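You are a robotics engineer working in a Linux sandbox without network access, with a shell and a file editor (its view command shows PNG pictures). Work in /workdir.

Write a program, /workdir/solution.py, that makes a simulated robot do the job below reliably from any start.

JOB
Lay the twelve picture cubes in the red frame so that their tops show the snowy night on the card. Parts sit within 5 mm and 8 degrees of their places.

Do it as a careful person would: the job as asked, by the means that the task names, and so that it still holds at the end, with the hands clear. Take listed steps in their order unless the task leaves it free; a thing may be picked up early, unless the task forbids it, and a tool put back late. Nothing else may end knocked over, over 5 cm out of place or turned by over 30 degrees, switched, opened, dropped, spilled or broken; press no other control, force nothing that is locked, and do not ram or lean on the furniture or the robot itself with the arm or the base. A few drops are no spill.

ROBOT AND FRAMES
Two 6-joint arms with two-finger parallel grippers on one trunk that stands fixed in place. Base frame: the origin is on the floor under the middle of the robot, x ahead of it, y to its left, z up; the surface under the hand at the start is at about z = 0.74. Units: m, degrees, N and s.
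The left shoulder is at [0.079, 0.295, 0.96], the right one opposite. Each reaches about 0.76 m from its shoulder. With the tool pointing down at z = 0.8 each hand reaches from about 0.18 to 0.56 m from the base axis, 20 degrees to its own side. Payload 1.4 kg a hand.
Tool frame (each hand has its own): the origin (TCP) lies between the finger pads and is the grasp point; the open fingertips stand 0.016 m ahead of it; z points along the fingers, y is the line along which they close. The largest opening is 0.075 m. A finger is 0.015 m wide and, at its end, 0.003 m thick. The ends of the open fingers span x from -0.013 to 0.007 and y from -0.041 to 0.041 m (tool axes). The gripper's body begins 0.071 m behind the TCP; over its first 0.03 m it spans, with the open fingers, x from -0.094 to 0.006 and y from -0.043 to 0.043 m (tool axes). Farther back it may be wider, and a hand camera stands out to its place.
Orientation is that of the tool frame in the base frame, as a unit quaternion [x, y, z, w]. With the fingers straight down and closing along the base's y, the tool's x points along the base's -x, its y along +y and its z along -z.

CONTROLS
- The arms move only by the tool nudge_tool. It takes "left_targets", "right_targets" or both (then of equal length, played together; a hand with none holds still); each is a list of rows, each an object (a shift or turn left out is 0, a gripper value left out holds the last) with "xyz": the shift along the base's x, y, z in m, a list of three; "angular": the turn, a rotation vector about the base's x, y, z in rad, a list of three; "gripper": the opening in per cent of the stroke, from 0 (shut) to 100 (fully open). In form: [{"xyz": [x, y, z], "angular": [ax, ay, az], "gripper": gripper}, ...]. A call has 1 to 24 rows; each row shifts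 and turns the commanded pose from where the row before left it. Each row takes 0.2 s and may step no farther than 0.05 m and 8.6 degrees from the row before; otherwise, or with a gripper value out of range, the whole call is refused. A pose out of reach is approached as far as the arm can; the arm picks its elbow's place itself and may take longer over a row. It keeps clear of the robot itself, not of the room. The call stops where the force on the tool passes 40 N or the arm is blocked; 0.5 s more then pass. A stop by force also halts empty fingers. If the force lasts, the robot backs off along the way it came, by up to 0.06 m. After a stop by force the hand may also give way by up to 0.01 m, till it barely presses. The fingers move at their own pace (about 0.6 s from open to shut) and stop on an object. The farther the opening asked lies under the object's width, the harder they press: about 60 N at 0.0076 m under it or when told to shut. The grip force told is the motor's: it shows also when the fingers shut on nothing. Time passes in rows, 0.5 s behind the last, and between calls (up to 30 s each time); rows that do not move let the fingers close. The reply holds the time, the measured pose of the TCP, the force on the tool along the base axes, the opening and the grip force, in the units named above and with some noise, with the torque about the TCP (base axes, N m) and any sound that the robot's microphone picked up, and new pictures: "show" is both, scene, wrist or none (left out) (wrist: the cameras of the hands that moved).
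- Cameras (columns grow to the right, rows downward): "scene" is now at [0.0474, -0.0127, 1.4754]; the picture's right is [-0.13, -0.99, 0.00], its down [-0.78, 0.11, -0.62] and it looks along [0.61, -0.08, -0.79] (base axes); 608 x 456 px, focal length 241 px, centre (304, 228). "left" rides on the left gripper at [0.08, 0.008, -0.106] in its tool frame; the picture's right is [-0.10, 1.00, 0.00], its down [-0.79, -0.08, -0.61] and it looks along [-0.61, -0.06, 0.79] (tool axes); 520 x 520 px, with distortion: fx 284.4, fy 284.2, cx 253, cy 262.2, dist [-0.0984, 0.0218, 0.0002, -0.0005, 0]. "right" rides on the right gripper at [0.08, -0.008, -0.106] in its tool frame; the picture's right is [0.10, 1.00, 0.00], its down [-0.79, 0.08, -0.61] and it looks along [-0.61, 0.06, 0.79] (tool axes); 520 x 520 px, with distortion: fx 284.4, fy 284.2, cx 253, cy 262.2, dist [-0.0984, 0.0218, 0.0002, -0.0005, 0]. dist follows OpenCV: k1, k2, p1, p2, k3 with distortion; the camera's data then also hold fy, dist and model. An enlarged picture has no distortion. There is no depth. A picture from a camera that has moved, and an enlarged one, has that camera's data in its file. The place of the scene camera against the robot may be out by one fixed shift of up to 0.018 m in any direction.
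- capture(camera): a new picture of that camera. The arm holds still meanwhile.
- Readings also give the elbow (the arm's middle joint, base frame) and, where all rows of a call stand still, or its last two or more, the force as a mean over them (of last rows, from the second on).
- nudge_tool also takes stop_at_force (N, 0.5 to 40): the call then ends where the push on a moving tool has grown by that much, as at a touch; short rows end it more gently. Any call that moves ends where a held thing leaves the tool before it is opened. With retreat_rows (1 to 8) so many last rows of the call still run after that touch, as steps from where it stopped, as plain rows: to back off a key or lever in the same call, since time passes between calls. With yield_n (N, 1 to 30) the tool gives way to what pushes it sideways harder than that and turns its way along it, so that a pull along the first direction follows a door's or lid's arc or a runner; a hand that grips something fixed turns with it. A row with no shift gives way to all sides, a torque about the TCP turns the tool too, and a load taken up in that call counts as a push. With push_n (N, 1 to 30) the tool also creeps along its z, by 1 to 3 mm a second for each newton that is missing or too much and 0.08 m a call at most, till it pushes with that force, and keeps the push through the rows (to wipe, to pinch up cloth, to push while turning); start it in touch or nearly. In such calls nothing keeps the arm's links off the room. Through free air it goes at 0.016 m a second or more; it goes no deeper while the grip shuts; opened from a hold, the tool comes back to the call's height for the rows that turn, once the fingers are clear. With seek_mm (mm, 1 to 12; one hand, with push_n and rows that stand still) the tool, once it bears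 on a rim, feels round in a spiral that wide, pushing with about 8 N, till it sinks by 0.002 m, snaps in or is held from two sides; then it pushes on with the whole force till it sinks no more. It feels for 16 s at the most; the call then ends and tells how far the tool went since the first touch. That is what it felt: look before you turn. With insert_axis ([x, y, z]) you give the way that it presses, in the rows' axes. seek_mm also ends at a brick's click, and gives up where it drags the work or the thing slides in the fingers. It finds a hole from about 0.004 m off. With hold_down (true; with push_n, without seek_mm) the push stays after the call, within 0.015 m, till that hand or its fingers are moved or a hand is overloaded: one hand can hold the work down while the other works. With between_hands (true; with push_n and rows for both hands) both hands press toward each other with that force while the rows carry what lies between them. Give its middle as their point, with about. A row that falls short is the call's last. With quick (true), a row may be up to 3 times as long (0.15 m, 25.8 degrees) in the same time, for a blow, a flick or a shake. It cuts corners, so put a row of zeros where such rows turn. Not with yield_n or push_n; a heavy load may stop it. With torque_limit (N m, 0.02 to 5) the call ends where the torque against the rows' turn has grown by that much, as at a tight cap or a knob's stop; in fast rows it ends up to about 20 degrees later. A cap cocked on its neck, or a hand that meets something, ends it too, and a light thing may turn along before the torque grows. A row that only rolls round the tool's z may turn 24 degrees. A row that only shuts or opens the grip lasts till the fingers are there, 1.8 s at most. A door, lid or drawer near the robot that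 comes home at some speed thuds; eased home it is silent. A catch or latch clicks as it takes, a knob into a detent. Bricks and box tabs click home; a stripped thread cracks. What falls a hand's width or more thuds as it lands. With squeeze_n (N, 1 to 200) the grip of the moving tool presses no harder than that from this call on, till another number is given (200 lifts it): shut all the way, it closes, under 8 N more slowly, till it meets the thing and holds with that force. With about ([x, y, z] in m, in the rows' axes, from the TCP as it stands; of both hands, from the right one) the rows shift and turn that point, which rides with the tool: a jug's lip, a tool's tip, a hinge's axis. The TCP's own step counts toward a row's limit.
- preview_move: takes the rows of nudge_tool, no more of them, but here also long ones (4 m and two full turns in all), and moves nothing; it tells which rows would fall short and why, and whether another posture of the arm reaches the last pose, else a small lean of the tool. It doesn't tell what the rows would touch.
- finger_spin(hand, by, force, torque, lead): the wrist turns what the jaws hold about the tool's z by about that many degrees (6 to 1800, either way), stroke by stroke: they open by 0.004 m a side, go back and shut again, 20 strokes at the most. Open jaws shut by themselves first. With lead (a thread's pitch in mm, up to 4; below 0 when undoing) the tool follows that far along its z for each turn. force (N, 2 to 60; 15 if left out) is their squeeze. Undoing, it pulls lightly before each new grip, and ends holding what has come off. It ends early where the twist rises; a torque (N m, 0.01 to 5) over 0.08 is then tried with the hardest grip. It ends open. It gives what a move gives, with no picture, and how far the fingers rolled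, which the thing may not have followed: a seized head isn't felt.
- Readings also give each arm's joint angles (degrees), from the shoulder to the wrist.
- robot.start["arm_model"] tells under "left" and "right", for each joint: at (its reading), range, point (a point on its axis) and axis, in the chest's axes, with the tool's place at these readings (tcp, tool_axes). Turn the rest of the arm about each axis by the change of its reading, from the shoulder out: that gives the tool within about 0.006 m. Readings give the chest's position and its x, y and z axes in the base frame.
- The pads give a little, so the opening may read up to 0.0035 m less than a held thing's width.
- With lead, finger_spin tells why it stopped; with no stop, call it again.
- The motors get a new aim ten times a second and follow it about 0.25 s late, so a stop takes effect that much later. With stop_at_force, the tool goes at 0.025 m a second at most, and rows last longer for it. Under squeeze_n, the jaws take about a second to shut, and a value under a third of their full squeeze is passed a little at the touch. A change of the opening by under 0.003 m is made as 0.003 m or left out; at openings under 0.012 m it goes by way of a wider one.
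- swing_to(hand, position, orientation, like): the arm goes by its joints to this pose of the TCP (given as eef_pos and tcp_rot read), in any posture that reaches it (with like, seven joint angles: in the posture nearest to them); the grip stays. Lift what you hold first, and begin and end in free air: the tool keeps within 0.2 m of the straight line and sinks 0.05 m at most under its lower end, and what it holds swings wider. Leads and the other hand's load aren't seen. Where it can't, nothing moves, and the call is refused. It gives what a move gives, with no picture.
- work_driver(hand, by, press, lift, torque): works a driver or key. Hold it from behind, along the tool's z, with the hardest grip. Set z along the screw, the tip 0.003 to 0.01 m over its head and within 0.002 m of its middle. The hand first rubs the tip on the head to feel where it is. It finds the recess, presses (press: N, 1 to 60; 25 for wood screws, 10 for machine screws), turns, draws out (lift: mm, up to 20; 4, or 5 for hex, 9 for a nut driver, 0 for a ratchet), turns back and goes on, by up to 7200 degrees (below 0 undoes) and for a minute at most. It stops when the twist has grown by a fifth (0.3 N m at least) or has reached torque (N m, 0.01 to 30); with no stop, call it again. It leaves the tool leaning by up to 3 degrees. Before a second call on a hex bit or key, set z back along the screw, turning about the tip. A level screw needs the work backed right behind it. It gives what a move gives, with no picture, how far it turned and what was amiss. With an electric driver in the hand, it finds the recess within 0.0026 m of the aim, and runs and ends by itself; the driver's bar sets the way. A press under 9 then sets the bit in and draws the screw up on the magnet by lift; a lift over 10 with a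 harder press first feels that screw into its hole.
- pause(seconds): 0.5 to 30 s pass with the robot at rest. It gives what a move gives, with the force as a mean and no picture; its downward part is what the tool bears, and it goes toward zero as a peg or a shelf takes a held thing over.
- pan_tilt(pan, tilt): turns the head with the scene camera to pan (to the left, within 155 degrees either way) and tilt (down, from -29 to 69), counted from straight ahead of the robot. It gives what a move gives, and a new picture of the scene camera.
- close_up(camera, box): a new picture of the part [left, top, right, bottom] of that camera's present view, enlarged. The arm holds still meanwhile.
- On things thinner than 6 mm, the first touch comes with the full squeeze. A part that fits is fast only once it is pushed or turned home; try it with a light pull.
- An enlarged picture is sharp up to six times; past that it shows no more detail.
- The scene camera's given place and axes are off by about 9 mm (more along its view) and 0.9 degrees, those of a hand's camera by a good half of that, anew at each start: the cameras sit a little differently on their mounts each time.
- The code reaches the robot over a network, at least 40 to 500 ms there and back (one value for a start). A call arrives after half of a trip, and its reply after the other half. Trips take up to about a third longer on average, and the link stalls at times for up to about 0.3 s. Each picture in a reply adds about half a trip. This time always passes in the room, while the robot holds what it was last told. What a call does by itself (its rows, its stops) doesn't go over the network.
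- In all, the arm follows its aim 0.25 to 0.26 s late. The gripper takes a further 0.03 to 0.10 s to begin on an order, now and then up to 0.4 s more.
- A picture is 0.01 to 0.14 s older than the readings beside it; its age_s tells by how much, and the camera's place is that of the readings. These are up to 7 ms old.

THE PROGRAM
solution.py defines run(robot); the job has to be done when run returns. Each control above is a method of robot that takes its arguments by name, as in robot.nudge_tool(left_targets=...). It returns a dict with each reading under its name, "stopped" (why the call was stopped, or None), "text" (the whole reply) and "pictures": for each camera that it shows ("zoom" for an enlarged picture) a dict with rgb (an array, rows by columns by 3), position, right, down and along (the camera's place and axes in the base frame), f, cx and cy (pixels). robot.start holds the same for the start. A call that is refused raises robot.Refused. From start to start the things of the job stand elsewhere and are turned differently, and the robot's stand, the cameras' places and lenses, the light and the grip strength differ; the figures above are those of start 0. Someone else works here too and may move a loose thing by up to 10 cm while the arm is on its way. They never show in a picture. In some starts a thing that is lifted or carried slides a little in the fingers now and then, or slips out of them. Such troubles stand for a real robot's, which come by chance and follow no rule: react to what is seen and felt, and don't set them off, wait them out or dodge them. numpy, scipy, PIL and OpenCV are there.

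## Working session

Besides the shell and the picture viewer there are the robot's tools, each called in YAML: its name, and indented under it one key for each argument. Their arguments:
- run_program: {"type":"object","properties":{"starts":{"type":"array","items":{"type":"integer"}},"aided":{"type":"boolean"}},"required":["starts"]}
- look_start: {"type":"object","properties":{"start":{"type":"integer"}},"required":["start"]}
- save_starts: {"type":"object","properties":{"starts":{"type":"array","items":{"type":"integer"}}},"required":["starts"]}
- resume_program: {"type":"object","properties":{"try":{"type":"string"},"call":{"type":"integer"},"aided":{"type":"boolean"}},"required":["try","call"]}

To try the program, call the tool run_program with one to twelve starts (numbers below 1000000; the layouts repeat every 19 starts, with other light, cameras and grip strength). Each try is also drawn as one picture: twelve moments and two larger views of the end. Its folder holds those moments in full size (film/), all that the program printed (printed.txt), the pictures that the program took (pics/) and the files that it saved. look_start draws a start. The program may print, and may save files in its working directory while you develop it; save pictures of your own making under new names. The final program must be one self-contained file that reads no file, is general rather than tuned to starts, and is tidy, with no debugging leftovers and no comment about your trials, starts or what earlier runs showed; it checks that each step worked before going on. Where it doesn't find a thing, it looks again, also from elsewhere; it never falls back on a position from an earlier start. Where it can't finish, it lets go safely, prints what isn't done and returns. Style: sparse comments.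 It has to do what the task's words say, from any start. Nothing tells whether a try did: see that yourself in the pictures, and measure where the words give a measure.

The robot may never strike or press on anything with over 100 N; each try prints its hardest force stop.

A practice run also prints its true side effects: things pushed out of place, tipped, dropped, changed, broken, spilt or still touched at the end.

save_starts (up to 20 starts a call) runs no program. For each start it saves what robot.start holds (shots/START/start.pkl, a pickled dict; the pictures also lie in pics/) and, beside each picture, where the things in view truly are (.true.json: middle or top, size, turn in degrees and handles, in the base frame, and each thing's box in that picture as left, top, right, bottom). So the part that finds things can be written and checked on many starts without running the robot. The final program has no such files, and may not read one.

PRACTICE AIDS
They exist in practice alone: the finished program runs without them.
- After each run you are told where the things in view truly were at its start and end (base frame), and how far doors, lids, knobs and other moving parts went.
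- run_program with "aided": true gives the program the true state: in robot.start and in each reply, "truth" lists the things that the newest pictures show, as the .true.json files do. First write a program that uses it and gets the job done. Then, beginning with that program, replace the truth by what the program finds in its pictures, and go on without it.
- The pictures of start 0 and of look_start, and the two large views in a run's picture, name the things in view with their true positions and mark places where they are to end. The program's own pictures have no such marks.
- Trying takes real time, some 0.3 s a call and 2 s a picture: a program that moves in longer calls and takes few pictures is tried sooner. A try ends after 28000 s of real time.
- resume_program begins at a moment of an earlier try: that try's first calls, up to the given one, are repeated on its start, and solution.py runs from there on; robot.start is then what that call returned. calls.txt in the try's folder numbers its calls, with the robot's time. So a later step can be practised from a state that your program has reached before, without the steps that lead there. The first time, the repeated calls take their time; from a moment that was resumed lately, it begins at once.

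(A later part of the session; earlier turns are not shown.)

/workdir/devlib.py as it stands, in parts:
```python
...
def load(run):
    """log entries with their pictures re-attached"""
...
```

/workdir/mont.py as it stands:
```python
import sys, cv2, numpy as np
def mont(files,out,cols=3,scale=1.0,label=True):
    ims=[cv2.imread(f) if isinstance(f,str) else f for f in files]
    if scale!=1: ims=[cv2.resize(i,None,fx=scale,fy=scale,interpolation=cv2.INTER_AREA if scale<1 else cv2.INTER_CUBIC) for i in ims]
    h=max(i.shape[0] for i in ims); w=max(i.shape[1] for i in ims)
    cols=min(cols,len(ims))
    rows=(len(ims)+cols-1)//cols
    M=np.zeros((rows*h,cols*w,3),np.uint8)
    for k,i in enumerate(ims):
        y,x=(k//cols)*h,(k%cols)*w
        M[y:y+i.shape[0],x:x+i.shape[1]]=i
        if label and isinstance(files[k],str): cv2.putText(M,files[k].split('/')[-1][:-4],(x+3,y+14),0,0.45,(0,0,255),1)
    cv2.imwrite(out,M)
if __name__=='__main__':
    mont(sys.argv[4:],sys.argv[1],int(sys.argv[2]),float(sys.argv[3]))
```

```bash
cd /workdir && cat src/e_task.py
```

```text
# ---------------------------------------------------------------- the job

class Job:
    def __init__(self, robot):
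        self.robot = robot
        self.arms = [Arm(robot, "left"), Arm(robot, "right")]
        self.table = self.tiles = self.colour = self.corner = self.head = None
        self.scene_fix = np.eye(4)

    # ------------------------------------------------------------ getting about

    def travel(self, arm, goal, opening=None, skip=None, look=True):
        for other in self.arms:
            if other is not arm:
                self.park(other)
        width = arm.opening if opening is None else opening
        arm.follow(self.table.route(arm, goal, width, skip), look, opening)

    def park(self, arm):
        if np.abs(arm.q - PARK).max() > 8 * DEG:
            if self.table is None:
                arm.follow(in_rows(arm, np.linspace(arm.q, PARK, 60)))
            else:
                arm.follow(self.table.route(arm, PARK, arm.opening))

    # ------------------------------------------------------------ looking over the table

    def photograph(self):
        """A sharp picture of the whole table from the head."""
        for arm in self.arms:
            self.park(arm)
        if self.head is None:
            self.head = View(self.robot.pan_tilt(pan=0, tilt=54)["pictures"]["scene"])
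        uv = self.head.project(np.array([(x, y, z) for x, z in ((0.16, TABLE), (0.87, 1.0)) for y in (-0.64, 0.64)]))
        low, high = np.maximum(uv.min(0), 0), np.minimum(uv.max(0), self.head.size)
        size = self.head.size * self.head.f[0] / 1200
        starts = [np.linspace(a, b - s, math.ceil((b - a - 2) / (s - 2))) for a, b, s in zip(low, high, size)]
        view = View(stitch([self.robot.close_up(camera="scene", box=[*map(float, at), *map(float, at + size)])
                            ["pictures"]["zoom"] for at in grid(*starts)]))
        view.T = self.scene_fix @ view.T
        return view

    def first_look(self):
        view = self.photograph()
        quad = find_card(view)
        if quad is None:
            raise Trouble("the card was not found")
        score, F = search_frame(view, (0.47, 0), (0.3, 0.5), np.arange(0, 180, 4) * DEG)
        fit = fit_model(view, frame_edges, F, spread(20, (1, 1, 5)), (8, 5, 3, 2))
        if fit.support < 0.4:
            raise Trouble("the frame was not found")
        # The frame's known size shows how far the head's camera is out along its view.
        x, y, _ = on_plane(view, view.project(fit.T[:3, 3]), TABLE)[0]
        F = flat_poses([x, y, yaw_of(fit.T)], TABLE)
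        self.scene_fix = F @ inv(fit.T) @ self.scene_fix
        view.T = F @ inv(fit.T) @ view.T
        near, far = label_marks(view, F)
        if far > near:
            F = F @ pose(spin(2, math.pi))
        self.tiles, self.colour = Tiles(view, quad), table_colour(view, F[:3, 3])
        self.table = Table(F, card_pose(view, quad), on_plane(view, table_parts(view, self.colour)[0], TABLE)[:, :2])
        # Filling from the farthest corner leaves the tightest places nearest to the arms.
        self.corner = np.where((F[:3, 3] - (0.06, 0, TABLE)) @ F[:3, :2] > 0, 1, -1)
        self.table.cubes = self.loose_cubes(view, [])

    def loose_cubes(self, view, known):
        """The cubes that lie flat on the table in this view, besides the known ones."""
        clutter = table_parts(view, self.colour)[1]
        paint(clutter, view, apply(self.table.frame, grid((-OUTER[0], OUTER[0]), (-OUTER[1], OUTER[1]), (0, RIM))), 0, 2)
        paint(clutter, view, apply(self.table.card @ pose(p=CARD_MIDDLE * (1, 1, 0)), box_corners(CARD_HALF * (1, 1, 0))), 0, 2)
        found = []
        for score, T in flat_candidates(view, clutter, TABLE + HALF):
            if score > 0.3 and not any(s.tile is not None and overlap(s.T, T) for s in found):
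                found.append(read_cube(view, self.tiles, T, spread((5, 5, 3), (1, 1, 6))))
                found[-1].support *= score > 0.42
        cubes = []
        for s in sorted(found, key=lambda s: -s.merit):
            others = known + cubes
            if (s.tile is not None or s.support > 0.6) and len(others) < COLS * ROWS and not any(
                    overlap(c.T, s.T) or (s.tile is not None and c.tile == s.tile) for c in others):
                cubes.append(Cube(levelled(s.T, TABLE + HALF), s.tile))
        log('cubes', [(c.tile, c.T[:2, 3].round(3).tolist()) for c in cubes])  #dev
        return cubes

    def survey(self):
        """Finds the frame and every cube afresh."""
        view = self.photograph()
        table = self.table
        fit = self.find_frame(view, table.frame, spread((8, 8, 1), (0.3, 0.3, 4)), 0.14)
        table.move_frame(flat_poses([*fit.T[:2, 3], yaw_of(fit.T)], TABLE))
        seated = []
        for tile in range(COLS * ROWS):
            others = [c.T for c in table.cubes if c.seated and c.tile != tile]
            s = fit_cube(view, self.tiles, table.frame @ cell(tile), tile, spread((4, 4, 0.5), (0.5, 0.5, 4)), others)
            if s.match > 0.7 and self.sits(s.T, table.frame, tile):
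                seated.append(Cube(s.T, tile))
                seated[-1].seated = True
        table.cubes = seated + self.loose_cubes(view, seated)
        log('survey seated', [c.tile for c in seated])  #dev

    @staticmethod
    def sits(T, F, tile):
        d = offset(cell(tile), inv(F) @ T)
        return norm(d[:2]) < 4.3 * MM and abs(d[2]) < 2.5 * MM and norm(d[3:5]) < 3.5 * DEG and abs(d[5]) < 6 * DEG

    def find_frame(self, view, guess, prior, radius, cubes=(), reach=4 * MM):
        """Fits the frame, with the cubes in it, near the guess; failing that, within the radius."""
        seated = [c for c in self.table.cubes if c.seated]
        riders = [(inv(self.table.frame) @ c.T, self.tiles.model(c.tile, top_only=True), spread(1, 1.5)) for c in seated]
        px = max(reach * view.px_per_m(guess[:3, 3]), 4)
        fit = fit_model(view, frame_edges, guess, prior, (px, 0.55 * px, 2.5, 2), cubes, riders=riders)
        if fit.support < 0.55 and radius:
            _, start = search_frame(view, guess[:2, 3], radius, yaw_of(guess) + span(40, 4) * DEG)
            other = fit_model(view, frame_edges, start, spread(12, 3), (1.6 * px, px, 0.55 * px, 2.5, 2), cubes, riders=riders)
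            fit = max(fit, other, key=lambda f: f.support)
        log('frame', round(fit.support, 2), offset(guess, fit.T))  #dev
        if fit.support < 0.35:
            raise Trouble("the frame is not where it was")
        for cube, X in zip(seated, fit.riders):
            cube.T = self.table.frame @ X
        return fit

    # ------------------------------------------------------------ calibrating the arms on the frame

    def viewpoints(self, arm, count):
        yaw, pitch, distance = grid(YAWS, np.radians([-20, 0, 15, 28]), (0.22, 0.28)).T
        R = attitude(yaw, pitch)
        sight = apply(arm.mount, distance[:, None] * (0, -math.sin(18 * DEG), math.cos(18 * DEG)))
        q = joints(arm.side, pose(R, self.table.frame[:3, 3] - (R @ sight[..., None])[..., 0]))
        q = q[arm.room(q) > 10 * DEG]
        q = q[self.table.clearance(arm, q, STROKE) > 0.042]
        if len(q) < 3:
            raise Trouble(f"the {arm.name} hand can't get a view of the frame")
        q = q[far_apart(q * (2, 1, 1, 1, 1, 0.6), count, norm(q - q.mean(0)).argmin())]
        return q[np.argsort(q[:, 5])]

    def calibrate(self):
        """Finds each arm's joint offsets and its camera's mount from views of the frame and of the fingers."""
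        sights, tips = [], []
        first, mounts = self.table.frame, [arm.mount for arm in self.arms]

        def settle(x):
            for arm, mount, y in zip(self.arms, mounts, x[3:].reshape(2, 12)):
                arm.bias, arm.mount = y[:6], moved(mount, y[6:9], y[9:])
            return moved(first, (x[0], x[1], 0), x[2] * EZ)

        def misfit(x):
            F = settle(x)
            out = [x / np.r_[0.012, 0.012, DEG, np.tile(np.repeat((2 * DEG, 0.006, 0.6 * DEG), (6, 3, 3)), 2)]]
            for arm, read, seen, weight in sights:
                out.append(weight @ offset(F, tool_pose(arm.side, read + arm.bias) @ arm.mount @ seen))
            for arm, view, P, uv in tips:
                view.T = arm.mount
                out.append((view.project(P) - uv).ravel() / 0.2)
            return np.concatenate(out)

        x, F = np.zeros(27), first
        for arm in self.arms:
            pictures = []
            for q in self.viewpoints(arm, 6):
                self.travel(arm, q, STROKE)
                if not pictures:
                    arm.balance = self.colour / table_colour(arm.view(), first[:3, 3], 0.15)
                view = arm.view()
                pictures.append(arm.picture["rgb"])
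                try:
                    fit = self.find_frame(view, F, spread(15, 3), 0.13, reach=8 * MM)
                except Trouble:
                    continue
                doubt = np.linalg.inv(fit.info + spread(50, 10)) + np.linalg.inv(spread(1.3, 0.35))
                sights.append((arm, arm.read, inv(view.T) @ fit.T, np.linalg.cholesky(np.linalg.inv(doubt)).T))
                x = least_squares(misfit, x, x_scale=0.01).x
                F = settle(x)
            if sum(sight[0] is arm for sight in sights) < 3:
                raise Trouble(f"the {arm.name} hand's camera does not find the frame")
            # The fingers alone are dark in every picture.
            view = View(dict(arm.picture, rgb=np.max(pictures, 0)), arm.mount)
            tips.append((arm, view, *fingertips(view, arm.opening)))
            x = least_squares(misfit, x, x_scale=0.01).x
            F = settle(x)
        log('calib', x[:3], np.degrees(x[3:9]), x[9:15], np.degrees(x[15:21]), x[21:], '\n', misfit(x)[27:].round(1))  #dev
        shift = F @ inv(first)
        self.scene_fix = shift @ self.scene_fix
        self.table.frame, self.table.card = F, shift @ self.table.card
        self.table.outline = self.table.outline @ shift[:2, :2].T + shift[:2, 3]
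        for cube in self.table.cubes:
            cube.T = shift @ cube.T

    # ------------------------------------------------------------ picking up

    def sight(self, arm, cube, guess, doubt):
        """The cube's pose as the hand's camera shows it, within about `doubt` of the guess."""
        view = arm.view()
        near = [c.T for c in self.table.cubes if c is not cube and norm(c.T[:3, 3] - guess[:3, 3]) < 0.15]
        prior = spread((6, 6, 3), (1.2, 1.2, 6))
        best = fit_cube(view, self.tiles, guess, cube.tile, prior, near)
        if best.support < 0.75:
            shifts = grid(span(doubt, 0.002), span(doubt, 0.002), span(16, 4) * DEG)
            poses = pose(spin(2, shifts[:, 2]) @ guess[:3, :3], guess[:3, 3] + shifts * (1, 1, 0))
            for _, T in peaks(poses, outline_scores(view, poses), 4, 0.005, 7 * DEG):
                best = max(best, fit_cube(view, self.tiles, T, cube.tile, prior, near), key=lambda s: s.merit)
        log('sight', cube.tile, round(best.support, 2), round(best.match, 2), offset(guess, best.T))  #dev
        shown = cube.tile is not None and facing(view, best.T) > 0.45
        if best.support < 0.35 or (best.match < 0.45 if shown else best.support < 0.5):
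            raise Trouble("a cube is not where it was")
        return best.T

    def check_hold(self, arm, cube):
        """Measures how the cube sits in the fingers."""
        if not EDGE - 0.005 < arm.opening < EDGE + 0.004:
            raise Trouble("the fingers don't hold the cube")
        view = View(arm.picture, arm.mount, arm.balance)
        prior = spread((5, 1.5, 5), (1.5, 8, 1.5))
        best = fit_cube(view, self.tiles, arm.held, cube.tile, prior)
        if best.support < 0.7:
            x, z, turn = grid(span(0.02, 0.002), span(0.016, 0.002), span(44, 4) * DEG).T
            poses = pose(spin(1, turn) @ arm.held[:3, :3], arm.held[:3, 3] + np.c_[x, 0 * x, z])
            for _, T in peaks(poses, outline_scores(view, poses), 5, 0.005, 7 * DEG):
                best = max(best, fit_cube(view, self.tiles, T, cube.tile, prior), key=lambda s: s.merit)
        log('hold', cube.tile, round(best.support, 2), round(best.match, 2), arm.opening, best.T[:3, 3], offset(arm.held, best.T))  #dev
        if best.support > 0.4:
            arm.held = best.T
        return best.support > 0.4

    def pick(self, step):
        arm, cube = step.arm, step.cube
        self.travel(arm, joints(arm.side, raised(cube.T @ step.grasp, HOVER)), step.opening)
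        seen = self.sight(arm, cube, cube.T, 0.022)
        cube.T = levelled(seen, TABLE + HALF)
        if self.table.clearance(arm, joints(arm.side, cube.T @ step.grasp)[None], step.opening, cube)[0] < MM:
            raise Trouble("no room for the fingers")
        above = cube.T[2, 3] + HALF + 0.014 - apply(cube.T @ step.grasp, TIP)[2]
        arm.line(raised(seen @ step.grasp, above), look=True)
        for attempt in range(4):
            seen = self.sight(arm, cube, seen, 0.01)
            miss = offset(arm.T, seen @ step.grasp)
            log('miss', miss)  #dev
            if abs(miss[2]) < 1.5 * MM and norm(miss[:2]) < 3 * MM and norm(miss[3:]) < 3 * DEG or attempt == 3:
                break
            arm.line(seen @ step.grasp, 0.012, look=True)
        arm.grip(EDGE - 0.008)
        if not EDGE - 0.005 < arm.opening < EDGE + 0.004:
            raise Trouble("the fingers did not close on the cube")
        arm.held = squared(inv(arm.T) @ seen)
        arm.line(raised(arm.T, HOVER), 0.02, look=True)
        self.check_hold(arm, cube)

    # ------------------------------------------------------------ putting down

    def let_go(self, arm, opening, height=HOVER):
        arm.grip(opening)
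        arm.held = None
        arm.line(raised(arm.T, height), 0.02, look=True)

    def set_down(self, arm, cube, tool):
        self.travel(arm, joints(arm.side, raised(tool, HOVER)), skip=cube)
        self.check_hold(arm, cube)
        tool = raised(tool, TABLE - MM - apply(tool @ arm.held, CORNERS)[:, 2].min())
        arm.line(raised(tool, 0.012), 0.02)
        arm.line(tool, 0.006)
        cube.T = levelled(arm.T @ arm.held, TABLE + HALF)
        self.let_go(arm, EDGE + 0.018)
        cube.T = levelled(self.sight(arm, cube, cube.T, 0.02), TABLE + HALF)

    def place(self, arm, cube):
        Placing(self, arm, cube).carry_out()

    # ------------------------------------------------------------ the order of work

    def due(self):
        """The loose cubes whose neighbours on the filled side are in."""
        done = {c.tile for c in self.table.cubes if c.seated}
        return [c for c in self.table.cubes if not c.seated and c.tile is not None
                and all(n is None or n in done for n in neighbours(c.tile, self.corner))]

    def next_step(self):
        for opening in (0.06, 0.05):
            planner = Planner(self.table, self.arms, opening)
            steps = [s for s in map(planner.direct, self.due()) if s]
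            best = min(steps, key=lambda s: s.cost, default=None)
            if best is None or best.cost > 2.5:
                steps += [s for s in map(planner.by_stages, self.due()) if s]
            if steps:
                return min(steps, key=lambda s: s.cost)
        planner = Planner(self.table, self.arms, STROKE)
        steps = [planner.by_stages(c, twists=np.radians([0, -12, 12, -24, 24])) for c in self.due()]
        return min(filter(None, steps), key=lambda s: s.cost, default=None)

    def withdraw(self):
        for arm in self.arms:
            if arm.T[2, 3] < TABLE + 0.25:
                self.let_go(arm, max(arm.opening, EDGE + 0.01), max(TABLE + 0.11 - arm.T[2, 3], 0.005))

    def work(self):
        self.first_look()
        self.calibrate()
        troubles = 0
        while troubles < 5:
            try:
                step = self.next_step()
                if step is None:
                    break
                log('STEP', step.cube.tile, step.arm.name, round(step.cost, 2), step.cube.T[:2, 3], round(math.degrees(math.acos(-(step.cube.T @ step.grasp)[2, 2]))), None if step.to is None else step.to[:3, 3])  #dev
                self.pick(step)
                if step.to is None:
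                    self.place(step.arm, step.cube)
                else:
                    self.set_down(step.arm, step.cube, step.to)
            except Trouble as trouble:
                log('TROUBLE', trouble)  #dev
                troubles += 1
                self.withdraw()
                self.survey()
        self.survey()
        print("seated", sum(c.seated for c in self.table.cubes), "troubles", troubles)


def overlap(A, B):
    return norm(A[:3, 3] - B[:3, 3]) < 0.034


def squared(held):
    """A cube's pose in the tool frame once the fingers have centred it and lie flat on it."""
    axis = max(AXES @ held[:3, :3].T, key=lambda a: a[1])
    return moved(held, -held[1, 3] * EY, np.cross(axis, EY))


def neighbours(tile, way):
    """The tiles next to this one along the frame's x and y, in the given directions; None for a wall."""
    row, col = divmod(tile, COLS)
    return [r * COLS + c if 0 <= r < ROWS and 0 <= c < COLS else None
            for r, c in ((row, col + way[0]), (row - way[1], col))]


class Placing:
    """Lowers a held cube beside its neighbours and nudges it up to them, by sight.

    Lateral positions count from where the cube lies when all are packed into the first corner, away from it.
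    """

    def __init__(self, job, arm, cube):
        self.job, self.arm, self.cube, self.table = job, arm, cube, job.table
        self.away = -job.corner
        self.packed = moved(cell(cube.tile), np.r_[job.corner * PLAY / 2, 0])
        self.F = self.table.frame
        self.error = None

    def goal(self, lateral, bottom):
        return moved(self.packed, np.r_[self.away * lateral, bottom - FLOOR])

    def observe(self, first=False):
        arm = self.arm
        if not self.job.check_hold(arm, self.cube):
            raise Trouble("the cube can't be made out in the fingers")
        prior = spread(5, 1.5) if first else spread((3, 3, 1.5), 0.6)
        self.F = self.job.find_frame(arm.view(), self.F, prior, 0.13 * first, [arm.T @ arm.held], (7 if first else 4) * MM).T
        self.table.move_frame(flat_poses([*self.F[:2, 3], yaw_of(self.F)], TABLE))
        self.error = offset(self.packed, inv(self.F) @ arm.T @ arm.held)
        self.lateral, self.bottom = self.away * self.error[:2], self.error[2] + FLOOR
        log('  at', self.lateral * 1000, round(self.bottom * 1000, 1), np.degrees(self.error[3:]))  #dev

    def go(self, lateral, bottom):
        log('  go', lateral * np.ones(2) * 1000, round(bottom * 1000, 1))  #dev
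        self.arm.line(self.F @ self.goal(lateral, bottom) @ inv(self.arm.held), 0.008, look=True)
        self.observe()

    def steer(self, lateral, bottom, least, most, tries=5, slack=2.5 * MM):
        """Corrects until the cube is within the lateral bounds, level and at the height."""
        for attempt in range(tries + 1):
            if ((self.lateral >= least).all() and (self.lateral <= most).all() and abs(self.bottom - bottom) < slack
                    and np.abs(self.error[3:]).max() < (1.3 + 0.2 * attempt) * DEG):
                return True
            if attempt < tries:
                self.go(lateral, bottom)
        return False

    def protrusion(self):
        """How far the cubes on the filled side stand out into this cell."""
        out = np.zeros(2)
        for other in self.table.cubes:
            if other.seated:
                P = (apply(inv(self.table.frame) @ other.T, CORNERS) - self.packed[:3, 3])[:, :2] * self.away
                for axis in (0, 1):
                    if P[:, axis].mean() < -HALF and abs(P[:, 1 - axis].mean() - HALF / 2) < EDGE:
                        out[axis] = max(out[axis], P[:, axis].max() + HALF)
        return out

    def release_height(self):
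        """The lowest the cube's bottom can go with the fingers clear of the other cubes."""
        bottoms = FLOOR + np.arange(0, 0.035, 0.0005)
        tools = np.array([self.table.frame @ self.goal(0, b) @ inv(self.arm.held) for b in bottoms])
        free = self.table.clearance(self.arm, joints(self.arm.side, tools), EDGE + 0.006, self.cube) > 2 * MM
        return bottoms[np.flatnonzero(~free).max(initial=0)]

    def carry_out(self):
        job, arm, cube = self.job, self.arm, self.cube
        top = FLOOR + EDGE
        last = np.array([n is None for n in neighbours(cube.tile, self.away)])
        first = np.array([n is None for n in neighbours(cube.tile, job.corner)])
        job.travel(arm, joints(arm.side, self.F @ self.goal(4 * MM, top + 0.022) @ inv(arm.held)), skip=cube)
        self.observe(first=True)
        clear = self.protrusion()
        if not first.all():
            self.go(clear + 4 * MM, top + 0.007)
            self.steer(clear + 4 * MM, top + 0.007, clear + 2.2 * MM, clear + 8 * MM, slack=5 * MM)
        lateral = np.where(last, 0.3 * MM, clear + 3 * MM)
        self.go(clear + 4 * MM, RIM + 0.005)
        if self.bottom > top - 0.008:
            raise Trouble("the cube does not go down beside its neighbours")
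        self.steer(lateral, RIM + 0.004, np.where(first, 1.2 * MM, -0.003), np.where(last, 2.2 * MM, 0.008))
        bottom = self.release_height()
        self.go(lateral, bottom)
        for _ in range(2):
            if self.bottom > max(bottom + 2.5 * MM, RIM - CHAMFER - MM):
                self.steer(lateral, RIM + 0.003, np.where(first, 1.2 * MM, -0.003), np.where(last, 1.8 * MM, 0.008))
                self.go(lateral, bottom)
        self.steer(-0.3 * MM, bottom, -0.003, 1.2 * MM, 3)
        job.let_go(arm, EDGE + 0.008, 0.05)
        self.verify()

    def verify(self):
        job, cube, view = self.job, self.cube, self.arm.view()
        guess = self.F @ self.packed
        self.F = job.find_frame(view, self.F, spread(3, 0.8), 0, [guess]).T
        others = [self.F @ inv(self.table.frame) @ c.T for c in self.table.cubes if c.seated]
        self.table.move_frame(flat_poses([*self.F[:2, 3], yaw_of(self.F)], TABLE))
        s = fit_cube(view, job.tiles, self.F @ self.packed, cube.tile, spread((4, 4, 3), (3, 3, 4)), others)
        log('PLACED', cube.tile, round(s.match, 2), round(s.support, 2), offset(self.packed, inv(self.F) @ s.T) * np.r_[self.away, 1, 1, 1, 1])  #dev
        cube.T = self.table.frame @ inv(self.F) @ s.T
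        if s.match < 0.7 or not job.sits(s.T, self.F, cube.tile):
            raise Trouble("the cube does not sit in its place")
        cube.T, cube.seated = levelled(cube.T, TABLE + FLOOR + HALF), True


def run(robot):
    Job(robot).work()
```

```bash
cd /workdir && cat src/x1.py show.py devlib.py t18.py; ls runs; ls runs/006*/ | head -30
```

```text
def _run(robot):
    rng=np.random.default_rng(int(abs(robot.start['left_eef_pos'][0])*1e4))
    arm=Arm(robot,'left')
    T0=pose(attitude(0.3,0.15),(0.40,0.15,0.90));q0=joints(1,T0)
    arm.follow(in_rows(arm,np.linspace(arm.q,q0,30)))
    LAG=np.radians([0.25,0.8,0.65,0.5,0.45,0.4]);out=[];T=T0;q=q0
    for it in range(130):
        kind=it%5
        d=rng.normal(0,0.002,3)-(T[:3,3]-T0[:3,3])*0.2
        if rng.random()<0.4: d[2]+=0.02*(-1 if T[2,3]>T0[2,3] else 1)
        T=moved(T,d);T[:3,:3]=rot(rng.normal(0,0.005,3))@T0[:3,:3];q1=joints(1,T)
        n=[2,8,2,2,5][kind];path=[q+(q1-q)*k/n for k in range(1,n+1)]
        if kind==2: path+=[q1+a*LAG for a in (2.4,-2.1,1.8,-1.5,1.2,-.9,.6,-.3,0)]
        if kind==3: path+=[q1+a*LAG for a in (1.6,1.6,-1.3,-1.3,1,1,-.7,-.7,.35,.35,0)]
        if kind==4: path+=[q1+a*LAG*np.array([1,1,-1,1,1,1]) for a in (2.4,-2.1,1.8,-1.5,1.2,-.9,.6,-.3,0)]
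        before=arm.read;arm.send([tool_pose(1,p) for p in path+path[-1:]]);a=arm.read
        arm.take(robot.pause(seconds=0.7));b=arm.read
        out.append((kind,q,q1,before,a,b));q=q1
    pickle.dump(out,open('x1.pkl','wb'))
"""show.py run cols scale call... : pictures of these calls"""
import sys,pickle,cv2,numpy as np,os
from devlib import *
from mont import mont
run=sys.argv[1];L=load(run)
try: D=pickle.load(open(f'runs/{run}/dev.pkl','rb'))
except Exception: D=[]
ims=[]
for c in sys.argv[4:]:
    raw=c.endswith('r');c=int(c.rstrip('r'))
    while not L[c][2].get('pictures'): c-=1
    for p in L[c][2]['pictures'].values():
        im=cv2.imread(p['file']);s=float(sys.argv[3]);im=cv2.resize(im,None,fx=s,fy=s,interpolation=cv2.INTER_CUBIC if s>1 else cv2.INTER_AREA)
        for n,a,k in D:
            if n==c and a[0]=='draw' and not raw:
                for u in k['uv']:
                    if np.abs(u).max()<3000: cv2.circle(im,tuple((((u+.5)*s-.5)*16).astype(int)),8,k['col'],-1,cv2.LINE_AA,4)
        cv2.putText(im,str(c),(3,16),0,0.6,(0,0,255),1);ims.append(im)
mont(ims,'v/a.png',int(sys.argv[2]))
import pickle,glob,json,os,cv2,numpy as np
def load(run):
    """log entries with their pictures re-attached"""
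    L=pickle.load(open(f'runs/{run}/log.pkl','rb'))
    files={}
    for f in sorted(glob.glob(f'runs/{run}/pics/*.png')):
        files.setdefault(os.path.basename(f)[:-4].split('_')[1],[]).append(f)
    for k in files: files[k].sort(key=lambda f:int(os.path.basename(f).split('_')[0]))
    idx={k:0 for k in files}
    for n,kw,r in L:
        for c,p in r.get('pictures',{}).items():
            p['file']=files[c][idx[c]];idx[c]+=1
    return L
def rgb(p):
    if 'rgb' not in p: return cv2.imread(p['file'])[...,::-1].copy()
    return p['rgb']
import time,sys
from solution import *
import solution
from devlib import load,rgb
np.set_printoptions(precision=3,suppress=True,linewidth=200)
solution.log=lambda *a,**k:None
class Fake:
    def __init__(s,L):
        s.start=L[0][2]
        for p in s.start['pictures'].values(): p['rgb']=rgb(p)
def scene(L):
    k=[i for i,(n,kw,r) in enumerate(L) if n=='pan_tilt'][0];Z=[]
    for n,kw,r in L[k+1:]:
        if n!='close_up': break
        p=r['pictures']['zoom'];p['rgb']=rgb(p);Z.append(p)
    return View(stitch(Z))
for s in (2,5,28,10,13,17) if __name__=="__main__" else ():
    L=load(f'005_start{s}');job=Job(Fake(L));job.photograph=lambda:scene(L)
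    job.first_look();print('start',s,len(job.table.cubes),job.corner,[len(job.viewpoints(a,6)) for a in job.arms]);out=[];t0=time.time()
    for _ in range(40):
        st=job.next_step()
        if st is None: break
        c=st.cube;out.append(f"{c.tile}{st.arm.name[0]}{'' if st.to is None else '>'}:{st.cost:.1f}/{math.degrees(math.asin(-(c.T@st.grasp)[2,0])):.0f}"+('' if st.to is None else f"/{math.degrees(math.asin(-st.to[2,0])):.0f}"))
        if st.to is None: c.T=job.table.frame@cell(c.tile);c.seated=True
        else: c.T=levelled(st.to@inv(st.grasp),TABLE+HALF)
    print(' '.join(out),'|',sum(c.seated for c in job.table.cubes),round(time.time()-t0))
002_start1
003_start0
004_start0
004_start1
005_start10
005_start13
005_start17
005_start2
005_start28
005_start5
006_start2
006_start28
006_start5
007_start28
007_start5
runs/006_start2/:
calls.txt
dev.pkl
dev.txt
film
film.png
log.pkl
pics
printed.txt
solution.py

runs/006_start28/:
calls.txt
dev.pkl
dev.txt
film
film.png
log.pkl
pics
printed.txt
solution.py

runs/006_start5/:
calls.txt
dev.pkl
dev.txt
film
film.png
log.pkl
pics
```

```bash
cd /workdir && for d in runs/006*; do echo $d; done; d=$(ls -d runs/006* | tail -1); head -c 9000 $d/dev.txt
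```

```text
runs/006_start2
runs/006_start28
runs/006_start5
15 cubes [(9, [0.553, 0.411]), (4, [0.542, -0.172]), (10, [0.463, -0.243]), (2, [0.411, 0.318]), (6, [0.464, -0.411]), (0, [0.443, 0.409]), (3, [0.548, 0.056]), (5, [0.504, 0.217]), (11, [0.626, -0.309]), (1, [0.345, -0.371]), (7, [0.411, -0.141]), (8, [0.488, 0.139])]
16 frame 0.71 [18.8 13.1  9.  -3.5  0.2 -1.4]
17 frame 0.81 [ 3.  -1.8  3.7  0.8 -0.5 -0.2]
18 frame 0.72 [ 4.   1.1  1.6 -1.5  0.   0.2]
19 frame 0.85 [-0.  -1.4 -0.3 -0.   1.3  0. ]
20 frame 0.76 [ 0.9  3.3  1.5 -0.2  0.   0.5]
21 frame 0.7 [-0.7 -1.4 -1.3  0.6 -0.  -0.2]
24 frame 0.46 [-2.   1.7  1.6 -0.1  2.2 -1. ]
25 frame 0.72 [ 2.9  4.9 -0.2 -0.4 -0.  -0.3]
26 frame 0.67 [ 2.4 -1.1  4.9 -0.5 -0.7  0. ]
27 frame 0.63 [ 3.6  0.6 -0.9  0.5 -0.4 -0.7]
28 frame 0.83 [-0.   2.4  0.3  0.7  2.2 -0. ]
29 frame 0.78 [-1.2  2.6  0.1 -0.3 -0.3  0.2]
29 calib [0.0153 0.0227 0.0078] [-0.  -0.1  0.3  0.4  2.2  2.5] [-0.0049 -0.0028  0.0082 -0.0131  0.0079  0.0084] [ 0.9  0.1  0.6 -1.8  0.6 -0.4] [ 0.0029 -0.0028 -0.0039  0.0009  0.0032 -0.0187] 
 [-2.1 -0.9 -0.8 -1.4  0.1 -0.   1.1  0.1  0.4  0.6 -0.9 -1.2  0.9  0.1 -0.4 -0.9 -0.7  0.9 -0.7  0.2  0.1 -0.   0.7 -0.   1.2  0.5  0.6 -0.2  0.1  1.  -0.4 -0.1 -0.5  0.8 -0.2 -0.3 -0.4 -0.8 -0.1  1.1  0.4  0.5 -0.5  0.5 -0.5  0.2 -0.   0.2 -0.1 -0.   1.  -0.6 -0.4  0.5  1.3 -0.4  0.2  0.9 -0.8
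 -1.2  0.2 -0.1 -0.7  0.9  2.2 -0.3 -0.3  1.1  0.1 -0.6 -0.2  0.4  0.  -0.3 -0.2  0.2 -0.1  0.3  0.1 -0.3]
29 STEP 0 left 0.0 [0.4561 0.4323] 0 None
31 sight 0 0.27 0.0 [ 20.9 -14.3   0.6   0.1   0.   -1. ]
31 TROUBLE a cube is not where it was
46 frame 0.88 [ 0.  0.  0. -0. -0.  0.]
46 cubes [(4, [0.559, -0.148]), (10, [0.481, -0.219]), (6, [0.483, -0.387]), (2, [0.425, 0.341]), (3, [0.563, 0.081]), (9, [0.565, 0.435]), (5, [0.518, 0.241]), (7, [0.428, -0.117]), (1, [0.364, -0.348]), (11, [0.644, -0.284]), (8, [0.503, 0.163]), (0, [0.501, 0.404])]
46 survey seated []
46 STEP 0 left 0.0 [0.501  0.4039] 0 None
47 sight 0 1.0 0.97 [ 2.7  4.6  1.   0.2 -0.4  1. ]
48 sight 0 0.97 0.96 [-0.3 -0.8  0.4 -0.  -0.3 -0.2]
48 miss [  0.9  -0.2 -22.    0.4  -0.5  -0.4]
49 sight 0 0.98 0.9 [ 0.3 -1.8  0.4 -0.   0.  -0.3]
49 miss [ 0.2 -0.6 -0.2 -0.   0.2 -0.1]
51 hold 0 0.96 0.82 0.0389 [-0.0021 -0.      0.0251] [-0.1 -0.   0.2 -0.1  0.1  0.3]
53 hold 0 0.99 0.78 0.0389 [-0.0017  0.0002  0.0246] [ 0.4  0.2 -0.5 -0.4  0.   0.1]
53 frame 0.68 [ 0.1  0.4  0.4 -0.5  0.5 -0.2]
53   at [4.9 6.7] 71.2 [0.5751 0.0705 0.2642]
53   go [4. 4.] 29.0
54 hold 0 1.0 0.79 0.0389 [-0.0017  0.0002  0.0246] [-0. -0. -0. -0. -0. -0.]
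54 frame 0.6 [ 0.5  2.  -0.4 -0.2  0.1  0.3]
54   at [6.  4.3] 29.6 [ 0.6652  0.218  -0.0453]
54   go [3. 3.] 8.0
55 hold 0 0.9 0.8 0.0389 [-0.0016  0.0002  0.0247] [ 0.2 -0.   0.1  0.   0.5 -0.1]
55 frame 0.67 [ 0.2 -0.8 -0.3 -0.  -0.   0.1]
55   at [0.7 4.4] 10.4 [-0.4  1.2 -0.1]
55   go [-0.3 -0.3] 8.0
56 hold 0 0.91 0.8 0.0389 [-0.0015  0.0002  0.0247] [ 0.1  0.  -0.  -0.1  0.1 -0. ]
56 frame 0.66 [ 0.3 -0.  -0.1 -0.1 -0.  -0. ]
56   at [0.3 3.8] 10.5 [-0.5  0.9 -0. ]
56   go [-0.3 -0.3] 8.0
57 hold 0 0.91 0.8 0.0389 [-0.0015  0.0002  0.0247] [ 0.  0.  0. -0.  0. -0.]
57 frame 0.66 [ 0.3 -0.1 -0.3  0.1  0.  -0. ]
57   at [-0.5  3. ] 10.9 [-0.7  0.2  0.2]
57   go [-0.3 -0.3] 8.0
58 hold 0 0.91 0.8 0.0389 [-0.0016  0.0002  0.0247] [-0.1 -0.   0.   0.  -0.1  0. ]
58 frame 0.69 [ 0.4  0.8 -0.1  0.1 -0.  -0.1]
58   at [-1.   2.3] 11.0 [-0.4448  0.1207  0.2359]
60 frame 0.77 [-0.2 -0.5  0.5  0.   0.1  0.2]
60 PLACED 0 0.92 0.72 [1.  1.8 1.2 4.7 0.6 1.5]
60 TROUBLE the cube does not sit in its place
75 frame 0.79 [-1.4 -1.8 -0.1 -0.1  0.1 -0.2]
75 cubes [(6, [0.484, -0.387]), (9, [0.566, 0.435]), (4, [0.559, -0.148]), (2, [0.425, 0.341]), (10, [0.481, -0.219]), (3, [0.563, 0.081]), (5, [0.518, 0.241]), (1, [0.364, -0.348]), (7, [0.428, -0.117]), (11, [0.644, -0.284]), (8, [0.503, 0.163])]
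75 survey seated [0]
75 STEP 4 right 1.75 [ 0.5588 -0.1478] 10 [ 0.4 -0.   0.8]
77 sight 4 0.94 0.9 [ 0.3 -0.7 -1.1 -0.3 -0.1  0.2]
78 sight 4 0.97 0.91 [-0.  -1.9 -0.6 -0.4  0.  -0.3]
78 miss [ -0.5  -3.9 -37.   -0.2   0.1  -0.5]
79 sight 4 0.76 0.86 [-0.5  0.3  0.1 -0.2  0.1  0. ]
79 miss [-0.4  1.8 -0.5 -0.4  0.3  0.2]
81 hold 4 0.73 0.78 0.0392 [-0.0054 -0.0003  0.0107] [-0.  -0.3  0.2  0.1 -0.  -0.1]
82 hold 4 0.73 0.8 0.0392 [-0.0056 -0.0003  0.011 ] [-0.2  0.   0.2  0.1  0.1  0. ]
86 sight 4 0.96 0.96 [ 1.2 -0.3 -0.4  0.  -0.   0.3]
86 STEP 4 left 0.0 [ 0.3886 -0.0378] 0 None
89 sight 4 0.97 0.98 [-0.2 -1.2  1.  -0.1  0.2 -0. ]
90 sight 4 0.98 0.95 [ 1.4  1.5  0.1 -0.3  0.2  0.4]
90 miss [  0.    2.9 -23.    0.1   0.2   0.1]
91 sight 4 0.88 0.85 [-0.1  0.   0.4 -0.1 -0.  -0.2]
91 miss [ 0.8 -0.3  1.1 -0.1  0.  -0.1]
93 hold 4 0.95 0.69 0.0389 [-0.0019  0.0001  0.0242] [ 0.4  0.1  0.3 -0.2  0.3  0.3]
94 hold 4 0.97 0.81 0.0389 [-0.0019  0.0001  0.0242] [-0.1 -0.1  0.   0.1 -0.1 -0. ]
94 frame 0.85 [ 2.1 -0.5 -1.   0.2 -0.   0.4]
94   at [5.2 3.7] 71.2 [ 0.6802 -0.6511  0.0432]
94   go [4.  7.1] 55.0
95 hold 4 0.97 0.81 0.0389 [-0.002   0.      0.0242] [-0.  -0.1 -0.   0.1 -0.   0.1]
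95 frame 0.81 [-1.7 -0.4  0.3  0.1 -0.1 -0.2]
95   at [3.3 6.8] 53.5 [-0.6539 -0.0719 -0.1219]
95   go [4.  7.1] 29.0
96 hold 4 0.98 0.81 0.0389 [-0.0021 -0.      0.0244] [-0.1 -0.   0.2  0.1  0.1 -0. ]
96 frame 0.77 [-0.5 -0.1  0.1 -0.2 -0.1 -0.2]
96   at [3.8 6.4] 28.2 [-0.5769  0.3059  0.3035]
96   go [3.  6.1] 21.5
97 hold 4 0.98 0.82 0.0389 [-0.0021 -0.      0.0245] [-0.  -0.   0.1  0.1  0.1 -0. ]
97 frame 0.74 [ 0.7  1.3  0.  -0.  -0.2  0.1]
97   at [3.5 6.1] 21.9 [-0.1833  0.1954  0.0681]
97   go [-0.3 -0.3] 21.5
98 hold 4 0.98 0.81 0.0389 [-0.0021 -0.0001  0.0245] [-0.  -0.1  0.1  0.2 -0.   0. ]
98 frame 0.5 [ 0.3  1.3  0.5  0.  -0.1 -0.2]
98   at [3.5 0.1] 21.0 [-0.1793 -0.2917  0.1498]
98   go [-0.3 -0.3] 21.5
99 hold 4 0.98 0.81 0.0389 [-0.0021 -0.      0.0243] [ 0.1  0.1 -0.3 -0.2 -0.2  0. ]
99 frame 0.72 [1.2 1.  1.6 0.2 0.4 0. ]
99   at [-0.2  2.1] 19.7 [ 0.6443 -0.1735 -0.1842]
99   go [-0.3 -0.3] 21.5
100 hold 4 0.98 0.82 0.0389 [-0.0021 -0.0001  0.0245] [-0.  -0.   0.2  0.   0.2 -0. ]
100 frame 0.71 [-0.8  0.2 -0.3 -0.   0.2  0. ]
100   at [-0.7  1. ] 23.0 [-0.3772  0.3882 -0.0486]
102 frame 0.85 [-0.3 -1.6 -1.2 -0.2  0.2 -0.1]
102 PLACED 4 0.7 0.4 [ 2.5  0.4  0.4  1.2  1.9 -0.3]
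102 STEP 1 right 3.24 [ 0.3636 -0.3483] 50 [ 0.3 -0.1  0.8]
104 sight 1 0.98 0.8 [-3.9 -0.3 -2.2 -0.4  0.1 -0.6]
105 sight 1 0.98 0.78 [-0.1  0.4 -0.  -0.2  0.  -0.1]
105 miss [  0.6   0.2 -38.9  -0.2  -0.1   0. ]
106 sight 1 1.0 0.73 [-0.5  0.2  0.4  0.   0.  -0.6]
106 miss [ 0.8  0.5  1.3 -0.3 -0.3 -0.6]
108 hold 1 0.92 0.79 0.0392 [-0.0044 -0.0002  0.0105] [-0.1 -0.2 -0.5 -0.2 -1.   0.1]
109 hold 1 0.71 0.52 0.0392 [-0.004  -0.0002  0.0104] [ 0.3 -0.  -0.2  0.   0.5 -0.1]
113 sight 1 0.43 0.39 [ 2.1  0.3 -0.1 -0.   0.   2.4]
113 TROUBLE a cube is not where it was
128 frame 0.91 [-0.8 -1.3 -0.2  0.1  0.   0.1]
128 cubes [(9, [0.566, 0.435]), (1, [0.28, -0.119]), (10, [0.481, -0.219]), (2, [0.425, 0.341]), (6, [0.483, -0.387]), (5, [0.518, 0.241]), (3, [0.563, 0.081]), (7, [0.428, -0.118]), (11, [0.644, -0.284]), (8, [0.503, 0.163])]
128 survey seated [0]
128 STEP 1 left 0.0 [ 0.2796 -0.1185] 0 None
130 sight 1 0.97 0.9 [-0.1 -0.9  1.7 -0.1 -0.1 -0.2]
131 sight 1 0.99 0.79 [ 1.7  1.2  0.1 -0.1  0.1  0.3]
131 miss [  0.8   0.9 -23.6   0.2   0.3   0.2]
132 sight 1 0.87 0.52 [-0.1  1.1 -1.  -0.1  0.2  0.2]
132 miss [ 1.3 -1.2  1.4 -0.4  0.4  0.5]
134 hold 1 0.78 0.5 0.0389 [-0.0016  0.0001  0.0217] [ 0.2  0.1 -1.5 -0.4  0.  -0. ]
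135 hold 1 0.96 0.69 0.0389 [-0.0016  0.0002  0.0218] [-0.1  0.   0.1 -0.1  0.  -0. ]
135 frame 0.7 [ 1.5  2.3  0.9  0.3 -0.   0.2]
135   at [5.6 4.6] 67.9 [ 0.3465 -0.641  -0.1774]
135   go [4.7 4. ] 55.0
136 hold 1 0.98 0.69 0.0389 [-0.0017  0.0002  0.0218] [-0. -0.  0.  0.  0. -0.]
136 frame 0.7 [-0.4  0.3 -0.6  0.1  0.1  0. ]
136   at [4.  4.5] 55.5 [-0.3938 -0.0003  0.1932]
136   go [4.7 4. ] 29.0
137 hold 1 0.99 0.7 0.0389 [-0.0017  0.0002  0.0218] [ 0. -0.  0.  0.  0.  0.]
137 frame 0.74 [-0.4 -0.8 -0.4 -0.  -0.  -0.1]
137   at [5.6 2.6] 48.1 [0.4883 0.2622 0.0636]
137 TROUBLE the cube does not go down beside its neighbours
152 frame 0.82 [-0.8 -1.8 -0.1 -0.1  0.1 -0.1]
152 cubes [(9, [0.566, 0.435]), (2, [0.425, 0.341]), (10, [0.481, -0.219]), (6, [0.484, -0.387]), (3, [0.563, 0.081]), (5, [0.518, 0.241]), (7, [0.428, -0.117]), (11, [0.644, -0.284]), (8, [0.503, 0.163])]
152 survey seated [0]
164 frame 0.83 [ 0.  -0.  -0.1 -0.1  0.1 -0. ]
164 cubes [(9, [0.566, 0.435]), (2, [0.425, 0.341]), (10, [0.481, -0.219]), (6, [0.483, -0.387]), (3, [0.563, 0.081]), (5, [0.518, 0.241]), (7, [0.428, -0.117]), (11, [0.644, -0.284]), (8, [0.503, 0.163])]
164 survey seated [0]
```

```bash
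cd /workdir && cat > t21.py <<'E'
import pickle,numpy as np
np.set_printoptions(precision=2,suppress=True,linewidth=200)
for s in (5,28):
    o=pickle.load(open(f'runs/007_start{s}/x1.pkl','rb'))
    for kind in range(5):
        r=np.degrees([q1-a for k,q,q1,b,a,c in o if k==kind]);print(s,kind,r.mean(0),r.std(0))
E
python3 t21.py; tail -5 runs/006_start5/calls.txt | cut -c1-300; cat runs/006_start*/printed.txt | cut -c1-600
```

```text
5 0 [-0.02 -0.04 -0.1  -0.06  0.05 -0.06] [0.16 0.66 0.57 0.44 0.27 0.34]
5 1 [-0.01  0.1  -0.21  0.01  0.06 -0.08] [0.18 0.64 0.47 0.37 0.27 0.35]
5 2 [ 0.04  0.02 -0.13 -0.07  0.1  -0.01] [0.1  0.18 0.29 0.19 0.14 0.14]
5 3 [-0.   -0.12 -0.09 -0.12  0.03 -0.07] [0.09 0.19 0.28 0.17 0.11 0.1 ]
5 4 [ 0.03 -0.06 -0.15 -0.01  0.05 -0.02] [0.1  0.14 0.25 0.22 0.12 0.11]
28 0 [ 0.04 -0.   -0.57  0.31 -0.03  0.07] [0.19 0.61 0.62 0.44 0.29 0.32]
28 1 [ 0.01 -0.   -0.33  0.13 -0.04 -0.03] [0.2  0.68 0.62 0.4  0.25 0.27]
28 2 [ 0.02 -0.01 -0.51  0.26 -0.    0.04] [0.08 0.26 0.32 0.18 0.09 0.16]
28 3 [-0.01 -0.08 -0.5   0.17 -0.04 -0.03] [0.12 0.27 0.26 0.17 0.1  0.13]
28 4 [ 0.03 -0.05 -0.52  0.26 -0.01 -0.03] [0.08 0.22 0.31 0.22 0.09 0.11]
160 263.5 s close_up
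161 263.8 s close_up
162 264.1 s close_up
163 264.4 s close_up
164 264.7 s close_up
seated 1 troubles 5
Traceback (most recent call last):
  File "solution.py", line 1537, in run
    pickle.dump(REC.log, open('log.pkl', 'wb')); pickle.dump(LOG, open('dev.pkl', 'wb'))
                                                 ~~~~~~~~~~~^^^^^^^^^^^^^^^^^^^^^^^^^^^^
_pickle.PicklingError: Can't pickle <class '<run_path>.Trouble'>: import of module '<run_path>' failed
seated 6 troubles 5
Traceback (most recent call last):
  File "solution.py", line 1537, in run
    pickle.dump(REC.log, open('log.pkl', 'wb')); pickle.dump(LOG, open('dev.pkl', 'wb'))
                                                 ~~~~~~~~~~~^^^^^^^^^^^^^^^^^^^^^^^^^^^^
_pickle.PicklingError: Can't pickle <class '<run_path>.Trouble'>: import of module '<run_path>' failed
seated 1 troubles 4
Traceback (most recent call last):
  File "solution.py", line 1537, in run
    pickle.dump(REC.log, open('log.pkl', 'wb')); pickle.dump(LOG, open('dev.pkl', 'wb'))
                                                 ~~~~~~~~~~~^^^^^^^^^^^^^^^^^^^^^^^^^^^^
_pickle.PicklingError: Can't pickle <class '<run_path>.Trouble'>: import of module '<run_path>' failed
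```

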